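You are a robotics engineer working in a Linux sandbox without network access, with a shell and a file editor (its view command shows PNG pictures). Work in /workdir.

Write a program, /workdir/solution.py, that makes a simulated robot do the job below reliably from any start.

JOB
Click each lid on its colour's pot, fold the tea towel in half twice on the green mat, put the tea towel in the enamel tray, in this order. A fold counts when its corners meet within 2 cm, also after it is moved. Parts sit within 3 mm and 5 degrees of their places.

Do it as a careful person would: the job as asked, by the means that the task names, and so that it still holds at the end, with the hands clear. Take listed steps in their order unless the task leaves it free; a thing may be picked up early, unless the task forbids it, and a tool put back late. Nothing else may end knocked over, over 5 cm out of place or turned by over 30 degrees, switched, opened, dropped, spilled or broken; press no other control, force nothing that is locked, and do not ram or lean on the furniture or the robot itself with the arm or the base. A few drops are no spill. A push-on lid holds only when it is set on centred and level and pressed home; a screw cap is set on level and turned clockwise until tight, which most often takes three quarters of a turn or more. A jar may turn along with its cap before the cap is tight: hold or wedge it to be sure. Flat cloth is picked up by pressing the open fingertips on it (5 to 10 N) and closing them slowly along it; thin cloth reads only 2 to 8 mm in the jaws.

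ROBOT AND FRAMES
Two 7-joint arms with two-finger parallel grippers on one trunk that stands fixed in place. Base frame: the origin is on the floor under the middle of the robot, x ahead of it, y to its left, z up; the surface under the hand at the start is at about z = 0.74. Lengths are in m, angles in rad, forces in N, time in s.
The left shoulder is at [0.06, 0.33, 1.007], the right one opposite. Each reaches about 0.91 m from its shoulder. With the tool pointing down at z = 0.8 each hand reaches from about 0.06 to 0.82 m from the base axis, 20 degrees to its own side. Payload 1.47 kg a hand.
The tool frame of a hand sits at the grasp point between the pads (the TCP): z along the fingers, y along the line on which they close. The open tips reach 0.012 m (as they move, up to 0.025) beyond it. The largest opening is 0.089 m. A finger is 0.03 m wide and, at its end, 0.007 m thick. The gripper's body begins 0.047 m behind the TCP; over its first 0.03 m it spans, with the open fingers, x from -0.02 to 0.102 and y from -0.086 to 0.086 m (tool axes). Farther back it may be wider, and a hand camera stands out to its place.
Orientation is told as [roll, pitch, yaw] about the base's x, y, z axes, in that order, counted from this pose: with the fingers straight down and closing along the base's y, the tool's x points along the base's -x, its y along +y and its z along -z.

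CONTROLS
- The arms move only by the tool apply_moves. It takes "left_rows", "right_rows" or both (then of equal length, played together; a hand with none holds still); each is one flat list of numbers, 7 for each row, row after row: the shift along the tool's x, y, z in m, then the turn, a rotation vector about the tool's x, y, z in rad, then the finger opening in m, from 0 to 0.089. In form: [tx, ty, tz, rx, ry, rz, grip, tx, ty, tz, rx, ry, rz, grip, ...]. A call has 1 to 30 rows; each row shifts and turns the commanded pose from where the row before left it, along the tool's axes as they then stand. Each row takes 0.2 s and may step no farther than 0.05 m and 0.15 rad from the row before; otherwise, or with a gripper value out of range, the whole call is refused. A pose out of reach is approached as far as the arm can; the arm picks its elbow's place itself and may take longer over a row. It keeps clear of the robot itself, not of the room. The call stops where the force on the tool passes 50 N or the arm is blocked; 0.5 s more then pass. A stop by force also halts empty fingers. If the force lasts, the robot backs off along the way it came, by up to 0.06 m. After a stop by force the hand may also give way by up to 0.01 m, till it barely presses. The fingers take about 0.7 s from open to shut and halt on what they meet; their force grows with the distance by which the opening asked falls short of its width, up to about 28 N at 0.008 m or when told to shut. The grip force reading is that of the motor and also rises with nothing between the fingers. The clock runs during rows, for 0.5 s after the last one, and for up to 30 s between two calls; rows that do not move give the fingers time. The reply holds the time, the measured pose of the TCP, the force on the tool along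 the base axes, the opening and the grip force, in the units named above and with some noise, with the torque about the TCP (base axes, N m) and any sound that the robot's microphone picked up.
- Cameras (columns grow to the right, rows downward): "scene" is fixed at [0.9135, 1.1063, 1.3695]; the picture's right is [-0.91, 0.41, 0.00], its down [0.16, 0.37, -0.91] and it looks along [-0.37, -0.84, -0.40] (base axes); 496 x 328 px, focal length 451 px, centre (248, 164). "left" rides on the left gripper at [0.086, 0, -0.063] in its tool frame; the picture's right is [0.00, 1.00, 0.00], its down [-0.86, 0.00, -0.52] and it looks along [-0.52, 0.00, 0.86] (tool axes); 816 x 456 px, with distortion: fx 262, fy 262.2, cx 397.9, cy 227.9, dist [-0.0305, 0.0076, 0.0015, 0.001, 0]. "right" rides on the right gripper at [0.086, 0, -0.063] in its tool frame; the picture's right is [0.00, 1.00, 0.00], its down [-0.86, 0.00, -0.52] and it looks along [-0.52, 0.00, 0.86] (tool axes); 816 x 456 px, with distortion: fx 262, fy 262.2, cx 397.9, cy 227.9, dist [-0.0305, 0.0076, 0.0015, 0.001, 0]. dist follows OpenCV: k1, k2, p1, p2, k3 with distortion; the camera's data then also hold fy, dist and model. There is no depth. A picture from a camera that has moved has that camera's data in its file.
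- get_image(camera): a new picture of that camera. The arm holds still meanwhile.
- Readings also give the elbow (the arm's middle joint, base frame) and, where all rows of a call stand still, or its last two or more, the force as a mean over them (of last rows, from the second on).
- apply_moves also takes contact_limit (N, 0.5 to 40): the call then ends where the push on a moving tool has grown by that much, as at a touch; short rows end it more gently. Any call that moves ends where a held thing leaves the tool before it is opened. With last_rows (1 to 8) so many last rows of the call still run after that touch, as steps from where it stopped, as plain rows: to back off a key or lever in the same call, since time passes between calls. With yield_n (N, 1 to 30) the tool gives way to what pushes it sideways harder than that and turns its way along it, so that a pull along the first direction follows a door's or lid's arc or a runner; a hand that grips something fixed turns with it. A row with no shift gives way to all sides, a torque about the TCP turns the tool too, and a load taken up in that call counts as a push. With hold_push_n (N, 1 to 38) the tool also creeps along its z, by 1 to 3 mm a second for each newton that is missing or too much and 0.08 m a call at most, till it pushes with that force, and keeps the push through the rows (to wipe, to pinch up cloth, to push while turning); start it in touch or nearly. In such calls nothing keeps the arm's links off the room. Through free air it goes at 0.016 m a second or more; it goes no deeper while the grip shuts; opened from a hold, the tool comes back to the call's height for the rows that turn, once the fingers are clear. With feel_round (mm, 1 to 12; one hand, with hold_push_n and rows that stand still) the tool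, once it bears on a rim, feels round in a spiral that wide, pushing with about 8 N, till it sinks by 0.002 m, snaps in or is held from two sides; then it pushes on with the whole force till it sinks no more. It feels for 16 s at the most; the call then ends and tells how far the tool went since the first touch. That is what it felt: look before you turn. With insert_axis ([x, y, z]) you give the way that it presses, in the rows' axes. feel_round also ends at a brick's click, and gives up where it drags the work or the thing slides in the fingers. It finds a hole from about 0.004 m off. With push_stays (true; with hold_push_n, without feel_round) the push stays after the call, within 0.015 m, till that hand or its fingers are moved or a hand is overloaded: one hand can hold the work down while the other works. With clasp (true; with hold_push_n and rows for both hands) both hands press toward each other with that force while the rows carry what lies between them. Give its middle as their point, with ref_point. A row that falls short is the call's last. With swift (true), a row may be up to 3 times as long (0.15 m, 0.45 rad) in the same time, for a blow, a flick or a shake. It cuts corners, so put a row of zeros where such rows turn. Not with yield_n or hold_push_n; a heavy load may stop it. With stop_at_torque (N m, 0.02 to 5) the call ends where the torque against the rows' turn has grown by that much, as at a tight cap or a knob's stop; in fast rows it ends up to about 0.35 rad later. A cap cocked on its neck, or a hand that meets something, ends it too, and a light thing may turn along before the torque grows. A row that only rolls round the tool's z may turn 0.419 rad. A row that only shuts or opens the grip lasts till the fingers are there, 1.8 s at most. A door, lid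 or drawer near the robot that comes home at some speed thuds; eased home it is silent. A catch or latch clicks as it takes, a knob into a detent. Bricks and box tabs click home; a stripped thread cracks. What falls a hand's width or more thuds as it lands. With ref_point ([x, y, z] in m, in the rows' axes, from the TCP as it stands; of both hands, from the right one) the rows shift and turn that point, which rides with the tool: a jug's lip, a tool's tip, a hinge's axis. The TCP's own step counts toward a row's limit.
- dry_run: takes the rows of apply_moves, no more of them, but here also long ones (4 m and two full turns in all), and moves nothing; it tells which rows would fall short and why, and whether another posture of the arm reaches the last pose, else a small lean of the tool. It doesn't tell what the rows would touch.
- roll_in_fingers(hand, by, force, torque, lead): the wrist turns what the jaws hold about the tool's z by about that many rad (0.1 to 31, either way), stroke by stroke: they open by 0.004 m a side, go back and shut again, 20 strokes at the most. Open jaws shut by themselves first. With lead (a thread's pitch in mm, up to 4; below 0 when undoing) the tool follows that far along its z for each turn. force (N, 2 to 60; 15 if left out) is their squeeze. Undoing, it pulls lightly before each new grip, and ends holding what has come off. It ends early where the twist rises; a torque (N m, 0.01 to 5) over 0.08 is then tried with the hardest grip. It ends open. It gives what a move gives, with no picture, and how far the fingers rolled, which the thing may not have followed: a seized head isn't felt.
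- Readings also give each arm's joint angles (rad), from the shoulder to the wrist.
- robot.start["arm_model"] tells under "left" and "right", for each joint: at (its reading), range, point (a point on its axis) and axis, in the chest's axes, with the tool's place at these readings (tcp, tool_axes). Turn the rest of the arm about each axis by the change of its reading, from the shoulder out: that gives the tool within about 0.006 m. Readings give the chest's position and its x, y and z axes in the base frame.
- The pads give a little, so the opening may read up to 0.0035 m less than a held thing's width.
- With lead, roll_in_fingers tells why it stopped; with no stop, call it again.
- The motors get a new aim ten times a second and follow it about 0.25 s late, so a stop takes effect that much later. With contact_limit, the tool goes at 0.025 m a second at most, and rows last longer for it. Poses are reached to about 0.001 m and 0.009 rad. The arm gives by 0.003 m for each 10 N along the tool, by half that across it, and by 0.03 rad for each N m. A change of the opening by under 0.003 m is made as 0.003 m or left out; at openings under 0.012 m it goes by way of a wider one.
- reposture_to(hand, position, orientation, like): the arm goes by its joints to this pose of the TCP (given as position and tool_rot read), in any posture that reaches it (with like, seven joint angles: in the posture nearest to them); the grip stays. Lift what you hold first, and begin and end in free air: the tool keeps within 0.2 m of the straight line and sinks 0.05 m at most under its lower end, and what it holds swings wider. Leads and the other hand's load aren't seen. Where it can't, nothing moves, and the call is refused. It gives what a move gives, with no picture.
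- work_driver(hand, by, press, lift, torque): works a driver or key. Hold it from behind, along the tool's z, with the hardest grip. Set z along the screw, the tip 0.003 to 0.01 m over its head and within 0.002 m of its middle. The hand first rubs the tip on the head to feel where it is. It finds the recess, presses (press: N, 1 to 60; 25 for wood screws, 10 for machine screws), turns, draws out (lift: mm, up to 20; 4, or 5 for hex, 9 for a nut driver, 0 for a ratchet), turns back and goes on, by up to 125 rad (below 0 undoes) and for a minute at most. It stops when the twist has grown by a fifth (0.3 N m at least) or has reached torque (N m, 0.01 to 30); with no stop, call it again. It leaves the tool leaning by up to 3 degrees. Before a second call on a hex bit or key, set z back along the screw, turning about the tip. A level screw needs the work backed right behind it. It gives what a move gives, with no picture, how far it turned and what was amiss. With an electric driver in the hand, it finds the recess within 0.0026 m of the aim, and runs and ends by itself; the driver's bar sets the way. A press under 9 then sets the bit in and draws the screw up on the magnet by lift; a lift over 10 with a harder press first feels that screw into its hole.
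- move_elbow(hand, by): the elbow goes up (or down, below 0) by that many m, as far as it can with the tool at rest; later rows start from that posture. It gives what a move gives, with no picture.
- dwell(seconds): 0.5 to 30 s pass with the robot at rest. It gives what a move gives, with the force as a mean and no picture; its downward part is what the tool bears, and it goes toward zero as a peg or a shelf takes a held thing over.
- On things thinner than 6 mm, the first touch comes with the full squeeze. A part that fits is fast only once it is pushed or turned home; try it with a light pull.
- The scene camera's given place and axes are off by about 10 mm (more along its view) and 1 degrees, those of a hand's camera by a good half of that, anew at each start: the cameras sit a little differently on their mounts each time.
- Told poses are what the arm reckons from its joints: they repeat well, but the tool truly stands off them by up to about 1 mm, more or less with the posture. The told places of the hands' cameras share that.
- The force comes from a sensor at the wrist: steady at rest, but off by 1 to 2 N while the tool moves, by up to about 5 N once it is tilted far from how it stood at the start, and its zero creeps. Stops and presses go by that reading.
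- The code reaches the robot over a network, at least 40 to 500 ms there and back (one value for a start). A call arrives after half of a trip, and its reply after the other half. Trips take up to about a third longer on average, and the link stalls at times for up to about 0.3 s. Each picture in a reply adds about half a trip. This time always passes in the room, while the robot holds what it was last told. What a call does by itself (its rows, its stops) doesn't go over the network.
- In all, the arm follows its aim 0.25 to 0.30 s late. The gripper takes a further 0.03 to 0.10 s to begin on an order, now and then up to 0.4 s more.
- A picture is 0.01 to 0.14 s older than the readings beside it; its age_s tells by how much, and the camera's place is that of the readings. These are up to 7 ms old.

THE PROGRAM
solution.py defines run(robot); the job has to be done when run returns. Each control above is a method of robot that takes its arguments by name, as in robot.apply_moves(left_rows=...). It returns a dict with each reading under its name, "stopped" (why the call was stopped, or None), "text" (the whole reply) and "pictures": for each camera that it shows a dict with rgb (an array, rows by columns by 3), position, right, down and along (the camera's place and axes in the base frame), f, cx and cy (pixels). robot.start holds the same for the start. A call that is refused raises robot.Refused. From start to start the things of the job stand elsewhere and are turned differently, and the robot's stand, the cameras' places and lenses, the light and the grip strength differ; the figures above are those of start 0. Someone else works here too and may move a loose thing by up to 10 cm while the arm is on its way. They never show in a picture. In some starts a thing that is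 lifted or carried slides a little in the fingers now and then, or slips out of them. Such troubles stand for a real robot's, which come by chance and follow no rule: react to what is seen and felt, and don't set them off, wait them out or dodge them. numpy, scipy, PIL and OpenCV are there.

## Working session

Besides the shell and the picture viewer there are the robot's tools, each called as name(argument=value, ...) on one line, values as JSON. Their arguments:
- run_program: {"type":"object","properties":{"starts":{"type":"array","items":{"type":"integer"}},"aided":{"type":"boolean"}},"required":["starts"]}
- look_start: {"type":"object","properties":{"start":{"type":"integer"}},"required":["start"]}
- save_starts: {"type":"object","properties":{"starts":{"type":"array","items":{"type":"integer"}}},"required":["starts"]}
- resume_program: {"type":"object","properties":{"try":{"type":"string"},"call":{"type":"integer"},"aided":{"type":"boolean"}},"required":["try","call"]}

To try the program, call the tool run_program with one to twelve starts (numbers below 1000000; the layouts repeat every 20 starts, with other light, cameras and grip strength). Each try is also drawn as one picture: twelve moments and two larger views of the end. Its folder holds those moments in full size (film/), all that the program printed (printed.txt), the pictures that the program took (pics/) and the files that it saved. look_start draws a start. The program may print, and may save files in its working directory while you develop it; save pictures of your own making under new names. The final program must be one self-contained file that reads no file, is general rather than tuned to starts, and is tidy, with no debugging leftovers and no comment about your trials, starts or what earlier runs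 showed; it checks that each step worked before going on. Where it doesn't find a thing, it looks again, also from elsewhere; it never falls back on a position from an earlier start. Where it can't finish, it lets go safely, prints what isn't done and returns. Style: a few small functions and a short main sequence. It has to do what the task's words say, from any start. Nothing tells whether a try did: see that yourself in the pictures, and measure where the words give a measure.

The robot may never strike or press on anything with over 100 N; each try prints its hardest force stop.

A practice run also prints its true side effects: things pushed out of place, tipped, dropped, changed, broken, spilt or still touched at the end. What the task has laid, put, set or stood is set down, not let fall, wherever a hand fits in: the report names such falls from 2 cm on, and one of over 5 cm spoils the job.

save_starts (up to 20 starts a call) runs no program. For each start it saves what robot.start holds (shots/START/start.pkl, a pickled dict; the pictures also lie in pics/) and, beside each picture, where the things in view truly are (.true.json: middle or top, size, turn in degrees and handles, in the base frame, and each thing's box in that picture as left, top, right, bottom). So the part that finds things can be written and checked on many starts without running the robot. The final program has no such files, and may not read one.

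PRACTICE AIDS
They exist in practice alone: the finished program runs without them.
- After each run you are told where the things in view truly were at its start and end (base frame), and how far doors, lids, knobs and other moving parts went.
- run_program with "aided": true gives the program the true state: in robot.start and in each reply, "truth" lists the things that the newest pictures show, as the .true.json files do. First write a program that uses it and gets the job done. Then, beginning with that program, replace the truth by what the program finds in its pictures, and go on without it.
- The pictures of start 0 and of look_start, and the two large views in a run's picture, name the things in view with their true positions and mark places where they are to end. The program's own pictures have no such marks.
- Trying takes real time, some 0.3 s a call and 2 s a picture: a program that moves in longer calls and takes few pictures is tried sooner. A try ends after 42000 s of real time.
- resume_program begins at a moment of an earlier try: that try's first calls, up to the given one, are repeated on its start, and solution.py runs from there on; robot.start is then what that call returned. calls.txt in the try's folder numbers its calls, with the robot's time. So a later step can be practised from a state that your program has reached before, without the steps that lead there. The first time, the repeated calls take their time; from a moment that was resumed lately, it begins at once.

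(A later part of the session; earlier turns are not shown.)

View /workdir/dev/v.png

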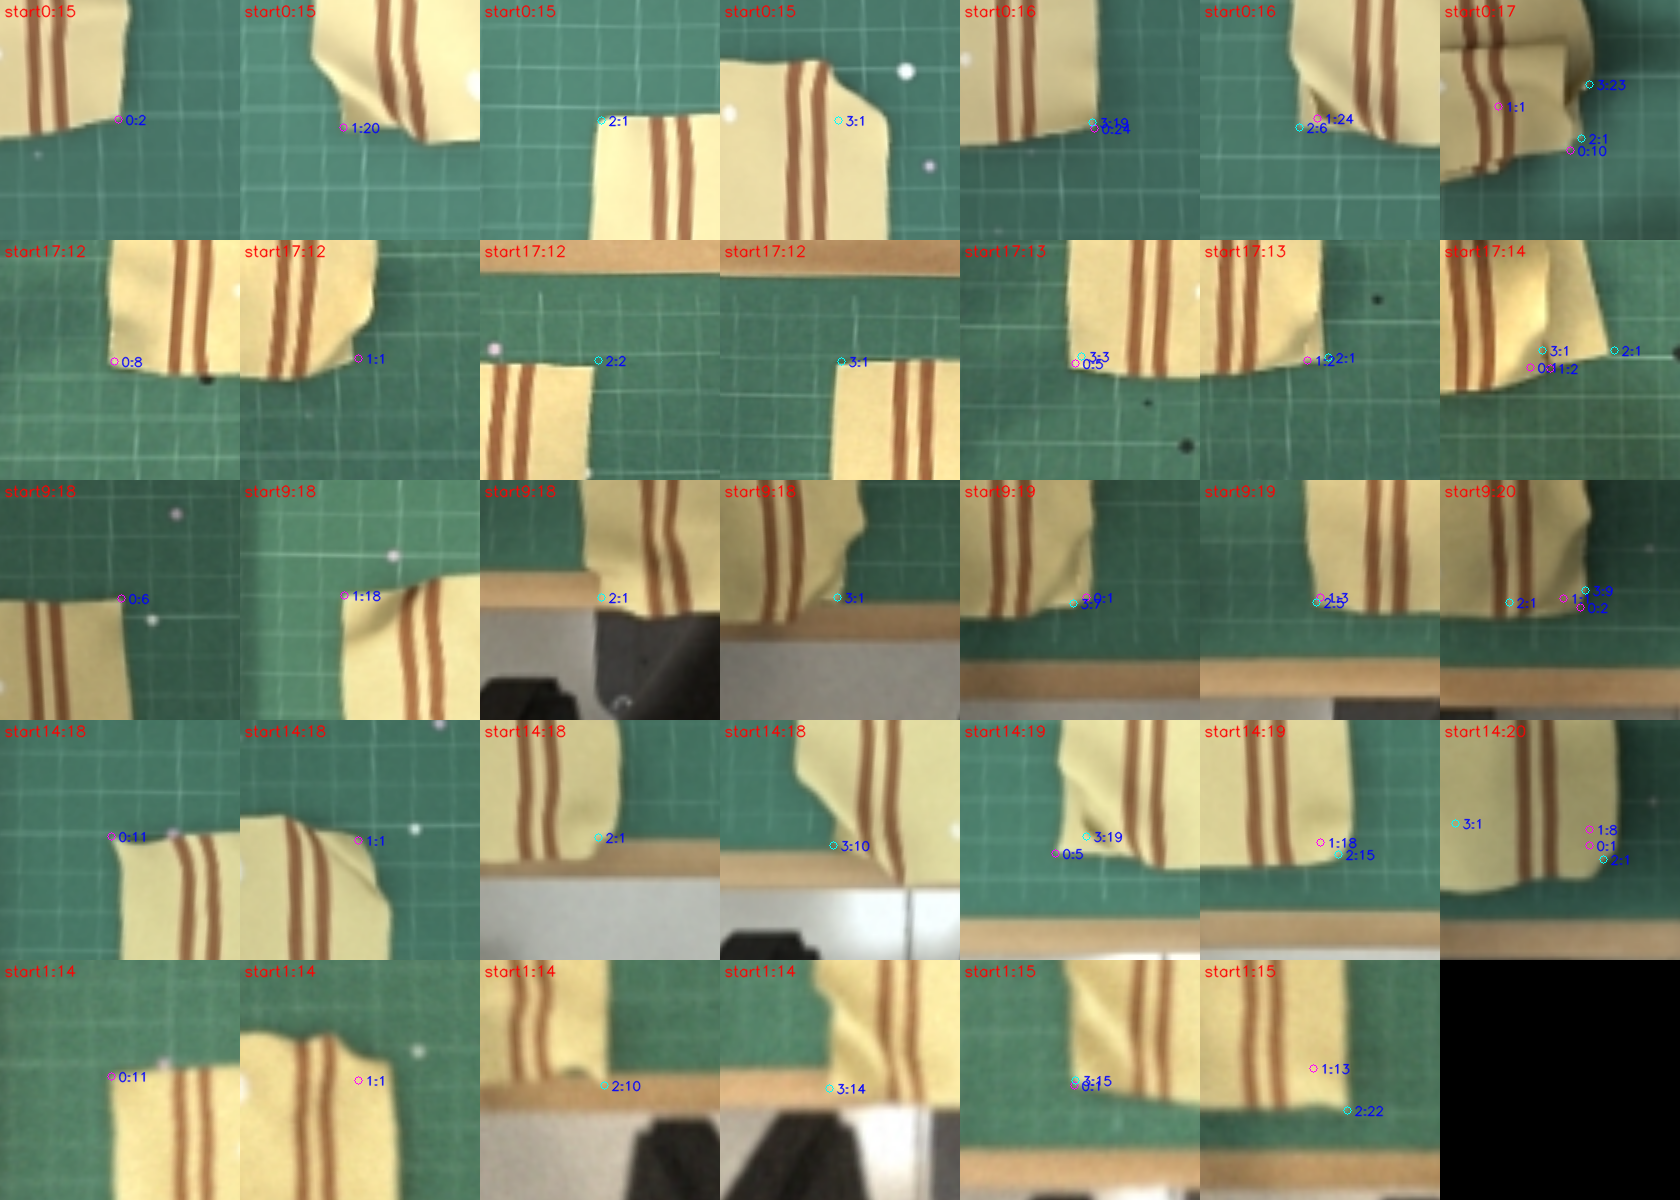

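```bash
cd /workdir && for s in 1 17 14 0 9; do echo "== $s"; sed -n '/^> fold_second/,/^< fold_second/p' runs/017_start$s/log.txt | cut -c1-150; done; sed -n '/^> carry/,/^< carry/p' runs/017_start9/log.txt | cut -c1-150
```

```text
== 1
> fold_second <(598, 2)>
> pinch_layers right, [0.4537, -0.1973], -3.1447, 0.0600, 0.0027, 0.0055
  #74 t=167.0 real 4 r [0.4548, -0.1964, 0.8504] [0.0, 0.0, 3.13] F[0.2, 0.0, 0.3] gap 0.0600 0.0  
  #75 t=168.2 real 4 r [0.454, -0.1975, 0.7685] [0.0, -0.0, -3.14] F[0.1, 0.0, 0.3] gap 0.0600 0.1  
  #76 t=176.8 real 151 r [0.4565, -0.1951, 0.7673] [-0.0, 0.01, 3.14] F[1.1, 1.5, 9.3] gap 0.0084 9.0 {'hold_push_n': 10} 
  #77 t=177.7 real 14 r [0.4538, -0.1975, 0.7709] [-0.0, -0.01, 3.14] F[0.3, 0.5, 0.2] gap 0.0080 7.1  
  #78 t=178.7 real 9 r [0.4537, -0.1975, 0.7709] [0.0, -0.01, 3.14] F[0.0, 0.3, -0.2] gap 0.0289 0.1  
  #79 t=186.2 real 98 r [0.4567, -0.1965, 0.7669] [-0.0, -0.0, 3.14] F[0.0, -0.9, 10.4] gap 0.0072 7.0 {'hold_push_n': 10} 
  #80 t=187.0 real 11 r [0.4538, -0.1979, 0.7715] [-0.0, -0.0, 3.14] F[0.7, 0.1, 0.1] gap 0.0072 6.6  
  #81 t=188.0 real 12 r [0.4537, -0.1978, 0.7714] [0.0, 0.0, 3.14] F[0.3, 0.1, 0.4] gap 0.0293 0.0  
  #82 t=195.4 real 128 r [0.4567, -0.1957, 0.7667] [0.0, 0.0, 3.14] F[-1.6, 0.1, 12.3] gap 0.0065 8.1 {'hold_push_n': 10} 
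  #83 t=196.3 real 15 r [0.4545, -0.1972, 0.7702] [0.0, 0.0, 3.14] F[0.2, -0.1, 0.3] gap 0.0065 8.7  
  #84 t=197.3 real 16 r [0.4545, -0.1972, 0.7702] [-0.0, -0.0, 3.14] F[0.3, 0.0, 0.1] gap 0.0293 0.1  
  #85 t=205.2 real 73 r [0.4566, -0.1962, 0.7668] [-0.0, 0.0, -3.14] F[-0.4, 0.2, 10.2] gap 0.0065 5.9 {'hold_push_n': 10} 
  #86 t=206.0 real 7 r [0.4545, -0.198, 0.7715] [0.0, -0.01, -3.14] F[0.2, 0.1, 0.0] gap 0.0065 5.6  
  #87 t=207.0 real 10 r [0.4545, -0.1979, 0.7715] [0.0, -0.01, -3.14] F[0.2, 0.1, -0.1] gap 0.0293 0.1  
  #88 t=210.7 real 65 r [0.4571, -0.1965, 0.7667] [0.0, -0.0, 3.14] F[-0.8, -1.8, 12.1] gap 0.0047 18.3 {'hold_push_n': 10} 
< pinch_layers False
  #89 t=212.9 real 30 r [0.4573, -0.1961, 0.7672] [0.0, -0.0, 3.14] F[0.0, -0.1, 1.7] gap 0.0276 0.0  
  #90 t=214.2 real 14 r [0.4544, -0.1983, 0.7913] [-0.0, -0.01, -3.14] F[0.5, 0.0, 0.1] gap 0.0279 0.0  
< fold_second False
== 17
> fold_second <(593, 2)>
> pinch_layers right, [0.4507, -0.1947], -3.1424, 0.0600, 0.0027, 0.0055
  #54 t=129.9 real 6 r [0.4495, -0.194, 0.8497] [-0.0, -0.0, -3.14] F[-0.2, 0.0, -0.3] gap 0.0600 0.1  
  #55 t=131.5 real 8 r [0.4515, -0.1944, 0.7702] [0.0, 0.0, 3.14] F[0.0, 0.2, 0.0] gap 0.0600 0.0  
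  #56 t=137.4 real 83 r [0.4539, -0.1932, 0.7668] [-0.0, 0.01, -3.14] F[0.4, 2.4, 9.5] gap 0.0112 28.2 {'hold_push_n': 10} 
  #57 t=138.6 real 28 r [0.4514, -0.1948, 0.7705] [0.0, -0.0, 3.14] F[0.1, 0.1, 0.0] gap 0.0108 27.4  
  #58 t=140.0 real 26 r [0.4516, -0.1948, 0.7706] [0.0, -0.0, 3.14] F[0.0, 0.1, -0.1] gap 0.0288 0.0  
  #59 t=148.1 real 158 r [0.4539, -0.1931, 0.7666] [0.01, 0.0, 3.13] F[-1.1, 0.1, 10.2] gap 0.0048 5.7 {'hold_push_n': 10} 
  #60 t=149.4 real 22 r [0.4523, -0.1945, 0.7714] [0.0, -0.0, 3.14] F[0.2, 0.1, -0.1] gap 0.0040 4.2  
< pinch_layers True
  #61 t=152.1 real 49 r [0.4502, -0.3075, 1.0154] [-0.0, -0.0, 3.14] F[-0.1, 0.0, -0.4] gap 0.0040 3.9  
  #62 t=155.1 real 48 r [0.4483, -0.0358, 0.7761] [0.0, 0.0, -3.14] F[-0.8, 0.3, 3.5] gap 0.0043 6.1  
  #63 t=156.9 real 14 r [0.448, -0.0364, 0.7758] [0.0, 0.0, -3.14] F[-0.1, -0.1, -0.3] gap 0.0276 0.0  
  #64 t=158.5 real 9 r [0.4485, -0.0169, 0.8062] [-0.0, 0.0, -3.14] F[0.3, -0.2, -0.1] gap 0.0276 0.1  
< fold_second True
== 14
> fold_second <(597, 2)>
> pinch_layers right, [0.6043, -0.15], -3.1515, 0.0600, 0.0027, 0.0055
  #116 t=311.3 real 8 r [0.6043, -0.1493, 0.8536] [0.0, -0.0, 3.13] F[0.0, 0.5, -0.2] gap 0.0600 0.0  
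  #117 t=313.6 real 7 r [0.6034, -0.1493, 0.7673] [0.0, -0.0, 3.13] F[0.0, 0.3, 0.5] gap 0.0600 0.0  
  #118 t=324.0 real 189 r [0.607, -0.1505, 0.767] [-0.01, 0.01, 3.13] F[0.0, -0.2, 10.9] gap 0.0080 6.1 {'hold_push_n': 10} 
  #119 t=325.7 real 39 r [0.6036, -0.1498, 0.7686] [0.01, -0.01, 3.13] F[0.3, 0.5, 0.1] gap 0.0032 26.9  
< pinch_layers True
  #120 t=328.4 real 40 r [0.6008, -0.2609, 1.0147] [-0.0, -0.0, -3.14] F[0.1, 0.7, -0.4] gap 0.0032 27.4  
  #121 t=331.3 real 37 r [0.6023, 0.0102, 0.7777] [0.0, 0.0, 3.14] F[-0.1, 0.0, 6.2] gap 0.0032 27.4  
  #122 t=333.5 real 18 r [0.6021, 0.0106, 0.7774] [0.0, 0.0, 3.14] F[0.1, 0.3, -0.1] gap 0.0280 0.1  
  #123 t=335.0 real 7 r [0.6013, 0.0285, 0.8052] [0.0, 0.0, 3.14] F[0.4, 0.0, -0.2] gap 0.0280 0.0  
< fold_second True
== 0
> fold_second <(591, 2)>
> pinch_layers right, [0.4549, -0.1985], -3.1463, 0.0600, 0.0027, 0.0055
  #82 t=193.5 real 7 r [0.4524, -0.1975, 0.8501] [0.0, -0.0, 3.14] F[-0.2, -0.6, -0.1] gap 0.0600 0.1  
  #83 t=194.9 real 6 r [0.4545, -0.198, 0.7701] [0.0, -0.0, 3.14] F[-0.6, -0.3, 0.1] gap 0.0600 0.1  
  #84 t=199.2 real 53 r [0.4569, -0.1979, 0.7669] [-0.0, 0.01, 3.13] F[-0.5, -0.6, 9.6] gap 0.0036 28.3 {'hold_push_n': 10} 
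  #85 t=200.2 real 10 r [0.4554, -0.1984, 0.7704] [0.0, -0.0, 3.13] F[-0.4, -0.6, 0.0] gap 0.0032 27.9  
< pinch_layers True
  #86 t=202.9 real 27 r [0.4507, -0.3101, 1.0155] [0.0, -0.01, 3.14] F[0.0, -0.6, -0.5] gap 0.0032 27.9  
  #87 t=206.4 real 32 r [0.4494, -0.0402, 0.776] [-0.0, 0.0, -3.14] F[-0.3, -0.5, 1.1] gap 0.0036 27.4  
  #88 t=207.9 real 16 r [0.4499, -0.0395, 0.7759] [-0.0, 0.0, -3.14] F[0.0, -0.6, -0.2] gap 0.0283 0.0  
  #89 t=209.3 real 14 r [0.4498, -0.0202, 0.8057] [-0.0, 0.0, -3.14] F[-0.1, -0.7, -0.3] gap 0.0283 0.1  
< fold_second True
== 9
> fold_second <(592, 2)>
> pinch_layers right, [0.4507, -0.2989], -3.1442, 0.0600, 0.0027, 0.0055
  #121 t=302.0 real 3 r [0.4508, -0.2978, 0.8487] [0.0, -0.0, 3.14] F[0.5, -0.1, -0.4] gap 0.0600 0.1  
  #122 t=303.3 real 3 r [0.4506, -0.2983, 0.7706] [0.0, 0.0, -3.14] F[0.3, 0.7, 0.0] gap 0.0600 0.0  
  #123 t=307.8 real 38 r [0.4528, -0.2981, 0.7666] [-0.0, 0.01, -3.14] F[0.1, -1.0, 9.8] gap 0.0040 28.1 {'hold_push_n': 10} 
  #124 t=308.7 real 7 r [0.4514, -0.2985, 0.7712] [0.0, -0.0, -3.14] F[0.4, -0.2, -0.1] gap 0.0040 27.5  
< pinch_layers True
  #125 t=311.3 real 21 r [0.4504, -0.4103, 1.015] [-0.0, -0.01, 3.14] F[0.3, 0.2, -0.7] gap 0.0040 27.4  
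  #126 t=314.0 real 26 r [0.4501, -0.1398, 0.7763] [0.0, 0.0, -3.14] F[0.3, -0.1, 0.8] gap 0.0040 27.6  
  #127 t=315.5 real 19 r [0.4509, -0.1405, 0.7763] [0.0, 0.0, -3.14] F[0.1, 0.1, -0.4] gap 0.0280 0.1  
  #128 t=316.8 real 26 r [0.4504, -0.1201, 0.8069] [0.0, -0.0, -3.14] F[0.7, -0.1, -0.4] gap 0.0280 0.1  
< fold_second True
> carry <(377, 2)>, [0.6492, 0.1701]
> pinch_layers left, [0.4474, -0.127], 3.1890, 0.0550, 0.0030, 0.0090
  #131 t=321.0 real 6 l [0.4472, -0.1276, 0.8501] [-0.0, 0.0, -3.09] F[0.0, -0.7, -0.7] gap 0.0547 0.0  
  #132 t=322.4 real 11 l [0.4488, -0.1274, 0.7703] [0.0, 0.0, -3.09] F[-0.1, 0.2, 0.1] gap 0.0547 0.0  
  #133 t=328.1 real 163 l [0.4497, -0.1306, 0.7681] [0.02, 0.01, -3.09] F[0.4, -1.7, 8.8] gap 0.0115 27.3 {'hold_push_n': 10} 
  #134 t=329.0 real 27 l [0.449, -0.1276, 0.7698] [-0.0, -0.01, -3.09] F[0.3, 0.3, 1.1] gap 0.0112 26.2  
  #135 t=330.1 real 29 l [0.4486, -0.1275, 0.7695] [-0.0, -0.01, -3.09] F[-0.1, 0.2, 0.0] gap 0.0291 0.1  
  #136 t=332.8 real 72 l [0.4493, -0.1314, 0.7685] [0.0, 0.0, -3.1] F[-1.2, -0.8, 10.0] gap 0.0091 28.5 {'hold_push_n': 10} 
  #137 t=333.8 real 30 l [0.4495, -0.1295, 0.7722] [-0.0, -0.0, -3.1] F[-0.3, -0.8, 3.3] gap 0.0035 11.4  
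< pinch_layers True
  #138 t=336.9 real 95 l [0.6471, -0.0122, 1.0235] [0.05, 0.1, -3.13] F[-0.1, 0.3, -1.3] gap 0.0032 27.9  
  #139 t=339.6 real 76 l [0.6493, 0.2537, 0.7906] [0.0, 0.0, 3.14] F[-0.1, 0.3, 0.4] gap 0.0032 27.5  
  #140 t=341.1 real 33 l [0.6492, 0.2546, 0.7902] [0.0, 0.0, 3.14] F[0.0, 0.3, 0.0] gap 0.0285 0.1  
  #141 t=342.4 real 21 l [0.6491, 0.2744, 0.8196] [0.0, 0.0, 3.14] F[-0.3, 0.3, -0.3] gap 0.0285 0.2  
< carry True
```

```bash
cd /workdir; ls; ls src dev runs | head -150; wc -l src/*
```

```text
dev
pics
runs
shots
solution.py
src
start0
dev:
build.sh
cal0.py
e1.py
e10.py
e2.py
e3.py
e4.py
e5.py
e6.py
e7.py
e8.py
e9.py
kin.py
lg.sh
lib0.py
lib1.py
lib2.py
lock
m_left.png
m_right.png
m_scene.png
m_towel.py
mk.sh
mont.py
rounds.py
sl.py
sum.sh
t_cal.py
t_col.py
t_lid.py
t_pair.py
t_tow.py
t_tow2.py
t_z.py
t_zoom.py
v.png
v.py
v1.png
v2.png
vis.py
vis2.py
vis3.py
wrap.py

runs:
002_start0
003_start1
003_start12
003_start14
003_start17
003_start18
003_start4
003_start6
003_start9
004_start0
004_start14
004_start16
004_start3
004_start4
004_start5
005_start0
005_start13
005_start14
005_start17
006_start0
006_start1
006_start14
006_start17
006_start3
006_start9
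007_start0
007_start1
007_start14
007_start17
007_start3
007_start9
008_start0
009_start0
010_start0
011_start0
012_start0
013_start0
014_start0
015_start0
016_start0
016_start1
016_start14
016_start17
016_start7
016_start9
017_start0
017_start1
017_start14
017_start17
017_start7
017_start9

src:
0_head.py
1_arms.py
2_sight.py
4_towel_sight.py
6_towel.py
   42 src/0_head.py
  109 src/1_arms.py
  137 src/2_sight.py
  120 src/4_towel_sight.py
  209 src/6_towel.py
  617 total
```

```bash
cd /workdir; cat src/0_head.py src/1_arms.py src/2_sight.py
```

```text
"""Clicks the lids on their pots, folds the tea towel twice on the mat and lays it in the tray."""
from collections import namedtuple

import cv2
import numpy as np
from numpy.linalg import norm
from scipy.optimize import least_squares
from scipy.spatial.transform import Rotation as Rot

PI = np.pi
TABLE = 0.74
MAT_HALF = np.array([0.25, 0.32])
SIDE = {'left': 1, 'right': -1}
HANDS = tuple(SIDE)
OPEN = 0.089


class Unfinished(Exception):
    """A step that could not be done."""


def unit(v):
    v = np.asarray(v, float)
    return v / np.maximum(norm(v, axis=-1, keepdims=True), 1e-9)


def heading(v):
    return np.arctan2(v[1], v[0])


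def towards(angle):
    return np.array([np.cos(angle), np.sin(angle)])


def across(v):
    return np.array([-v[1], v[0]])


def bell(error, width):
    return np.exp(-(error / width) ** 2)


# ---------------------------------------------------------------- arms
# A pose is [x, y, z, yaw, lean x, lean y]; the lean swings the fingertips out from straight down.

def tool_axes(yaw, lean):
    turn = Rot.from_rotvec([lean[1], -lean[0], 0]) * Rot.from_rotvec([0, 0, yaw])
    return turn.as_matrix() @ np.diag([-1.0, 1.0, -1.0])


def from_shoulder(hand, xy):
    return np.asarray(xy[:2]) - [0.06, 0.33 * SIDE[hand]]


def needed_lean(hand, xy, z):
    """The least outward lean with which the hand reaches this point."""
    out = from_shoulder(hand, xy)
    for lean in np.arange(0, 1.5, 0.02):
        wrist_out = norm(out) - 0.247 * np.sin(lean) - 0.076 * np.cos(lean)
        wrist_up = z - 1.007 + 0.247 * np.cos(lean) - 0.076 * np.sin(lean)
        if np.hypot(wrist_out, wrist_up) < 0.635:
            break
    return unit(out) * lean


def at(hand, xy, z, yaw, lean=None):
    """The pose whose fingertips stand where those of an upright tool at (xy, z) would."""
    lean = needed_lean(hand, xy, z) if lean is None else lean
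    return np.r_[np.r_[xy[:2], z] - 0.024 * (tool_axes(yaw, lean)[:, 2] + [0, 0, 1]), yaw, lean]


def camera_over(xy, height, yaw, tip=0.35):
    """The pose that puts the hand's camera that high above a point of the table."""
    lean = -towards(yaw) * tip
    return np.r_[np.r_[xy, TABLE + height] - tool_axes(yaw, lean) @ [0.086, 0, -0.063], yaw, lean]


def yaw_closing_along(hand, angle, xy, later_turn=0.0):
    """The yaw that closes the jaws along this angle and leaves the wrist most room."""
    easiest = heading(from_shoulder(hand, xy)) / 2 + SIDE[hand] * PI - later_turn / 2
    return easiest + (angle - easiest) % PI - PI / 2


def row(a, b, grip):
    first, second = tool_axes(a[3], a[4:]), tool_axes(b[3], b[4:])
    return [*(first.T @ (b[:3] - a[:3])), *Rot.from_matrix(first.T @ second).as_rotvec(), grip]


class Rig:
    """The robot, its latest readings and what is known of the cameras and the mat."""

    def __init__(self, robot):
        self.robot, self.last = robot, robot.start
        self.grip = {hand: OPEN for hand in HANDS}
        self.mount = {hand: np.zeros(6) for hand in HANDS}
        self.mat = None
        self.free_edge = -1     # the towel's edge that was laid down first: -1 near, 1 far

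    def pose(self, hand):
        turn = Rot.from_euler('xyz', self.last[hand + '_tool_rot'])
        place, along = self.last[hand + '_position'], turn.apply([0, 0, -1])
        lean = unit(along[:2]) * np.arctan2(norm(along[:2]), -along[2])
        yaw = heading((Rot.from_rotvec([-lean[1], lean[0], 0]) * turn).apply([1, 0, 0]))
        wrist = heading(from_shoulder(hand, place)) + SIDE[hand] * (PI + self.last[hand + '_joint angles'][6])
        return np.r_[place, yaw + 2 * PI * np.round((wrist - yaw) / (2 * PI)), lean]

    def nudged(self, hand, x=0.0, y=0.0, z=0.0):
        """The pose that has the fingertips so far from where they are."""
        pose = self.pose(hand)
        place = pose[:3] + 0.024 * (tool_axes(pose[3], pose[4:])[:, 2] + [0, 0, 1]) + [x, y, z]
        return at(hand, place, place[2], pose[3])

    def gap(self, hand):
        return self.last[hand + '_finger_gap']

    def holds(self, *hands):
        return all(self.grip[hand] == 0 and 0.001 < self.gap(hand) < 0.018 for hand in hands)

    def play(self, rows, **options):
        """Plays rows for one or both hands; tells whether all of them ran."""
        for k in range(0, max(map(len, rows.values())), 30):
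            flat = {hand + '_rows': np.ravel(rows[hand][k:k + 30]).tolist() for hand in rows}
            self.last = self.robot.apply_moves(**flat, **options)
            if self.last['stopped']:
                return False
        return True

    def go(self, ways, grip=None, step=0.048, swift=False, **options):
        """Moves hands through poses ({hand: [pose, ...]}), in step with each other."""
        turn = 0.138
        if swift:
            step, turn, options = 0.12, 0.38, dict(options, swift=True)
        if grip is not None:
            self.grip.update(dict.fromkeys(ways, grip))
        paths = {hand: [self.pose(hand)] for hand in ways}
        for aims in zip(*ways.values()):
            legs = [aim - paths[hand][-1] for hand, aim in zip(ways, aims)]
            count = int(max(max(norm(leg[:3]) / step, norm(leg[3:]) / turn) for leg in legs)) + 1
            for hand, aim in zip(ways, aims):
                paths[hand] += list(np.linspace(paths[hand][-1], aim, count + 1)[1:])
        rows = {hand: [row(a, b, self.grip[hand]) for a, b in zip(path, path[1:])] for hand, path in paths.items()}
        return self.play(rows, **options)

    def fingers(self, hands, gaps):
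        self.grip.update(dict.fromkeys(hands, gaps[-1]))
        return self.play({hand: [[0] * 6 + [gap] for gap in gaps] for hand in hands})

    def view(self, hand):
        return View(self.robot.get_image(camera=hand)['pictures'][hand], self.mount[hand])


# ---------------------------------------------------------------- cameras

MAT_TINT = np.array([-0.44, -0.17])     # log(red / green), log(blue / green) under white light


class View:
    """A hand camera's picture with its geometry; mount is the camera's error (shift, turn)."""

    def __init__(self, picture, mount):
        self.rgb = picture['rgb']
        self.lens = np.array([[picture['f'], 0, picture['cx']], [0, picture['fy'], picture['cy']], [0, 0, 1.0]])
        self.dist = np.array(picture['dist'], float)
        self.told_axes = Rot.from_matrix(np.array([picture[k] for k in ('right', 'down', 'along')]).T).as_matrix()
        self.told_place = np.array(picture['position'], float)
        self.correct(mount)
        smooth = cv2.GaussianBlur(self.rgb.astype(np.float32), (0, 0), 0.8)
        self.light = smooth[..., 1]
        self.tint = np.log((smooth[..., ::2] + 4) / (smooth[..., 1:2] + 4))
        red, blue = self.tint[..., 0], self.tint[..., 1]
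        self.mat = biggest(closed((red < -0.2) & (blue < 0.15) & (blue - red > 0.12) & (self.light > 25), 1))
        if self.mat.sum() > 2000:
            self.tint -= np.median(self.tint[self.mat], 0) - MAT_TINT

    def correct(self, mount):
        self.place = self.told_place + self.told_axes @ mount[:3]
        self.axes = self.told_axes @ Rot.from_rotvec(mount[3:]).as_matrix()

    def pixel(self, points):
        local = (np.asarray(points, float) - self.place) @ self.axes
        x, y = np.moveaxis(np.clip(local[..., :2] / np.maximum(local[..., 2:], 1e-6), -2.2, 2.2), -1, 0)
        k1, k2, p1, p2, k3 = self.dist
        r2 = x * x + y * y
        radial = 1 + r2 * (k1 + r2 * (k2 + r2 * k3))
        u = x * radial + 2 * p1 * x * y + p2 * (r2 + 2 * x * x)
        v = y * radial + p1 * (r2 + 2 * y * y) + 2 * p2 * x * y
        return np.stack([u, v], -1) * np.diag(self.lens)[:2] + self.lens[:2, 2]

    def rays(self, pixels):
        flat = cv2.undistortPoints(np.asarray(pixels, float).reshape(-1, 1, 2), self.lens, self.dist)[:, 0]
        return np.c_[flat, np.ones(len(flat))]

    def ground(self, rays, z):
        way = rays @ self.axes.T
        return self.place[:2] + way[:, :2] * (z - self.place[2]) / np.minimum(way[:, 2:], -1e-3)

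    def read(self, image, xy, z):
        """The values of an image (of this picture's shape) at points of a level plane."""
        pixels = self.pixel(np.concatenate([xy, np.full_like(xy[..., :1], z)], -1))
        return sample(image, pixels)


def sample(image, pixels):
    spots = np.asarray(pixels, np.float32).reshape(len(pixels), -1, 2)
    values = cv2.remap(image.astype(np.float32), spots, None, cv2.INTER_LINEAR)
    return values.reshape(pixels.shape[:-1] + image.shape[2:])


def grid(low, high, cell):
    return np.stack(np.meshgrid(*[np.arange(a, b, cell) for a, b in zip(low, high)], indexing='ij'), -1)


def morphed(mask, how, radius):
    ball = cv2.getStructuringElement(cv2.MORPH_ELLIPSE, (2 * radius + 1,) * 2)
    return cv2.morphologyEx(mask.astype(np.uint8), how, ball) > 0


def closed(mask, radius):
    return morphed(mask, cv2.MORPH_CLOSE, radius)


def opened(mask, radius):
    return morphed(mask, cv2.MORPH_OPEN, radius)


def biggest(mask):
    count, labels, stats, _ = cv2.connectedComponentsWithStats(mask.astype(np.uint8), connectivity=4)
    return labels == 1 + np.argmax(stats[1:, 4]) if count > 1 else mask


def border(mask):
    """The (column, row) points round a mask's one patch."""
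    found = cv2.findContours(mask.astype(np.uint8), cv2.RETR_EXTERNAL, cv2.CHAIN_APPROX_NONE)[0]
    return max(found, key=len)[:, 0].astype(float) if found else np.zeros((0, 2))


def softened(misfit):
    """Residuals for a least-squares fit that outliers hardly pull."""
    return np.sign(misfit) * np.sqrt(np.log1p(misfit ** 2))


def mat_edge(view):
    """Rays to the points where the mat meets wood."""
    points = border(view.mat)
    if len(points) < 50:
        return np.zeros((0, 3))
    normal = unit(np.roll(points, -4, 0) - np.roll(points, 4, 0))[:, ::-1] * [-1, 1]
    steps = np.arange(-4, 5.01, 0.5)
    colours = sample(view.rgb, points[:, None] + steps[:, None] * normal[:, None])
    redness = colours[..., 0] - colours[..., 1]
    inner, outer = redness[:, :3].mean(1), redness[:, -3:].mean(1)
    share = np.clip((redness - inner[:, None]) / np.maximum(outer - inner, 1)[:, None], 0, 1)
    edge = points + (steps[-1] + 0.25 - 0.5 * share.sum(1))[:, None] * normal
    red, green, blue = (colours[:, -3:].mean(1) + 4).T
    half = np.array(view.mat.shape[::-1]) / 2
    good = (red > 1.12 * green) & (green > 1.15 * blue) & (outer - inner > 25) & (abs(points - half) < half - 7).all(1)
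    return view.rays(edge[good][::2]) if good.any() else np.zeros((0, 3))


def calibrate(rig, views):
    """Fits the mat's place and the cameras' mounts to the mat's edges in [(hand, view), ...]."""
    edges = [mat_edge(view) for _, view in views]
    cells = grid((0, -1), (1.3, 0.7), 0.004)
    green = biggest(opened(np.max([view.read(view.mat, cells, TABLE) > 0.5 for _, view in views], 0), 3))
    if green.sum() < 5000:
        raise Unfinished('the green mat is not in sight')
    middle, _, turn = cv2.minAreaRect(cells[green].astype(np.float32))
    x = np.r_[np.zeros(12), middle, (np.radians(turn) + PI / 4) % (PI / 2) - PI / 4, 0, 0]
    spread = np.tile([0.005] * 3 + [0.01] * 3, 2)

    def cost(x, scale):
        misfit = []
        for (hand, view), rays in zip(views, edges):
            k = HANDS.index(hand)
            view.correct(x[6 * k:6 * k + 6])
            points = view.ground(rays, TABLE)
            off = (abs((points - x[12:14]) @ np.c_[towards(x[14]), across(towards(x[14]))]) - MAT_HALF).max(1)
            distance = np.hypot(norm(points - view.place[:2], axis=1), view.place[2] - TABLE)
            misfit.append(off * 0.4 / distance - x[15 + k])
        return np.r_[0.5 * softened(np.concatenate(misfit) / scale), x[:12] / spread, x[15:] / 0.0003]

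    for scale in (0.01, 0.003, 0.001, 0.0005):
        x = least_squares(cost, x, x_scale=0.003, max_nfev=15, args=(scale,)).x
    rig.mount, rig.mat = {'left': x[:6], 'right': x[6:12]}, x[12:14]
    for hand, view in views:
        view.correct(rig.mount[hand])
```

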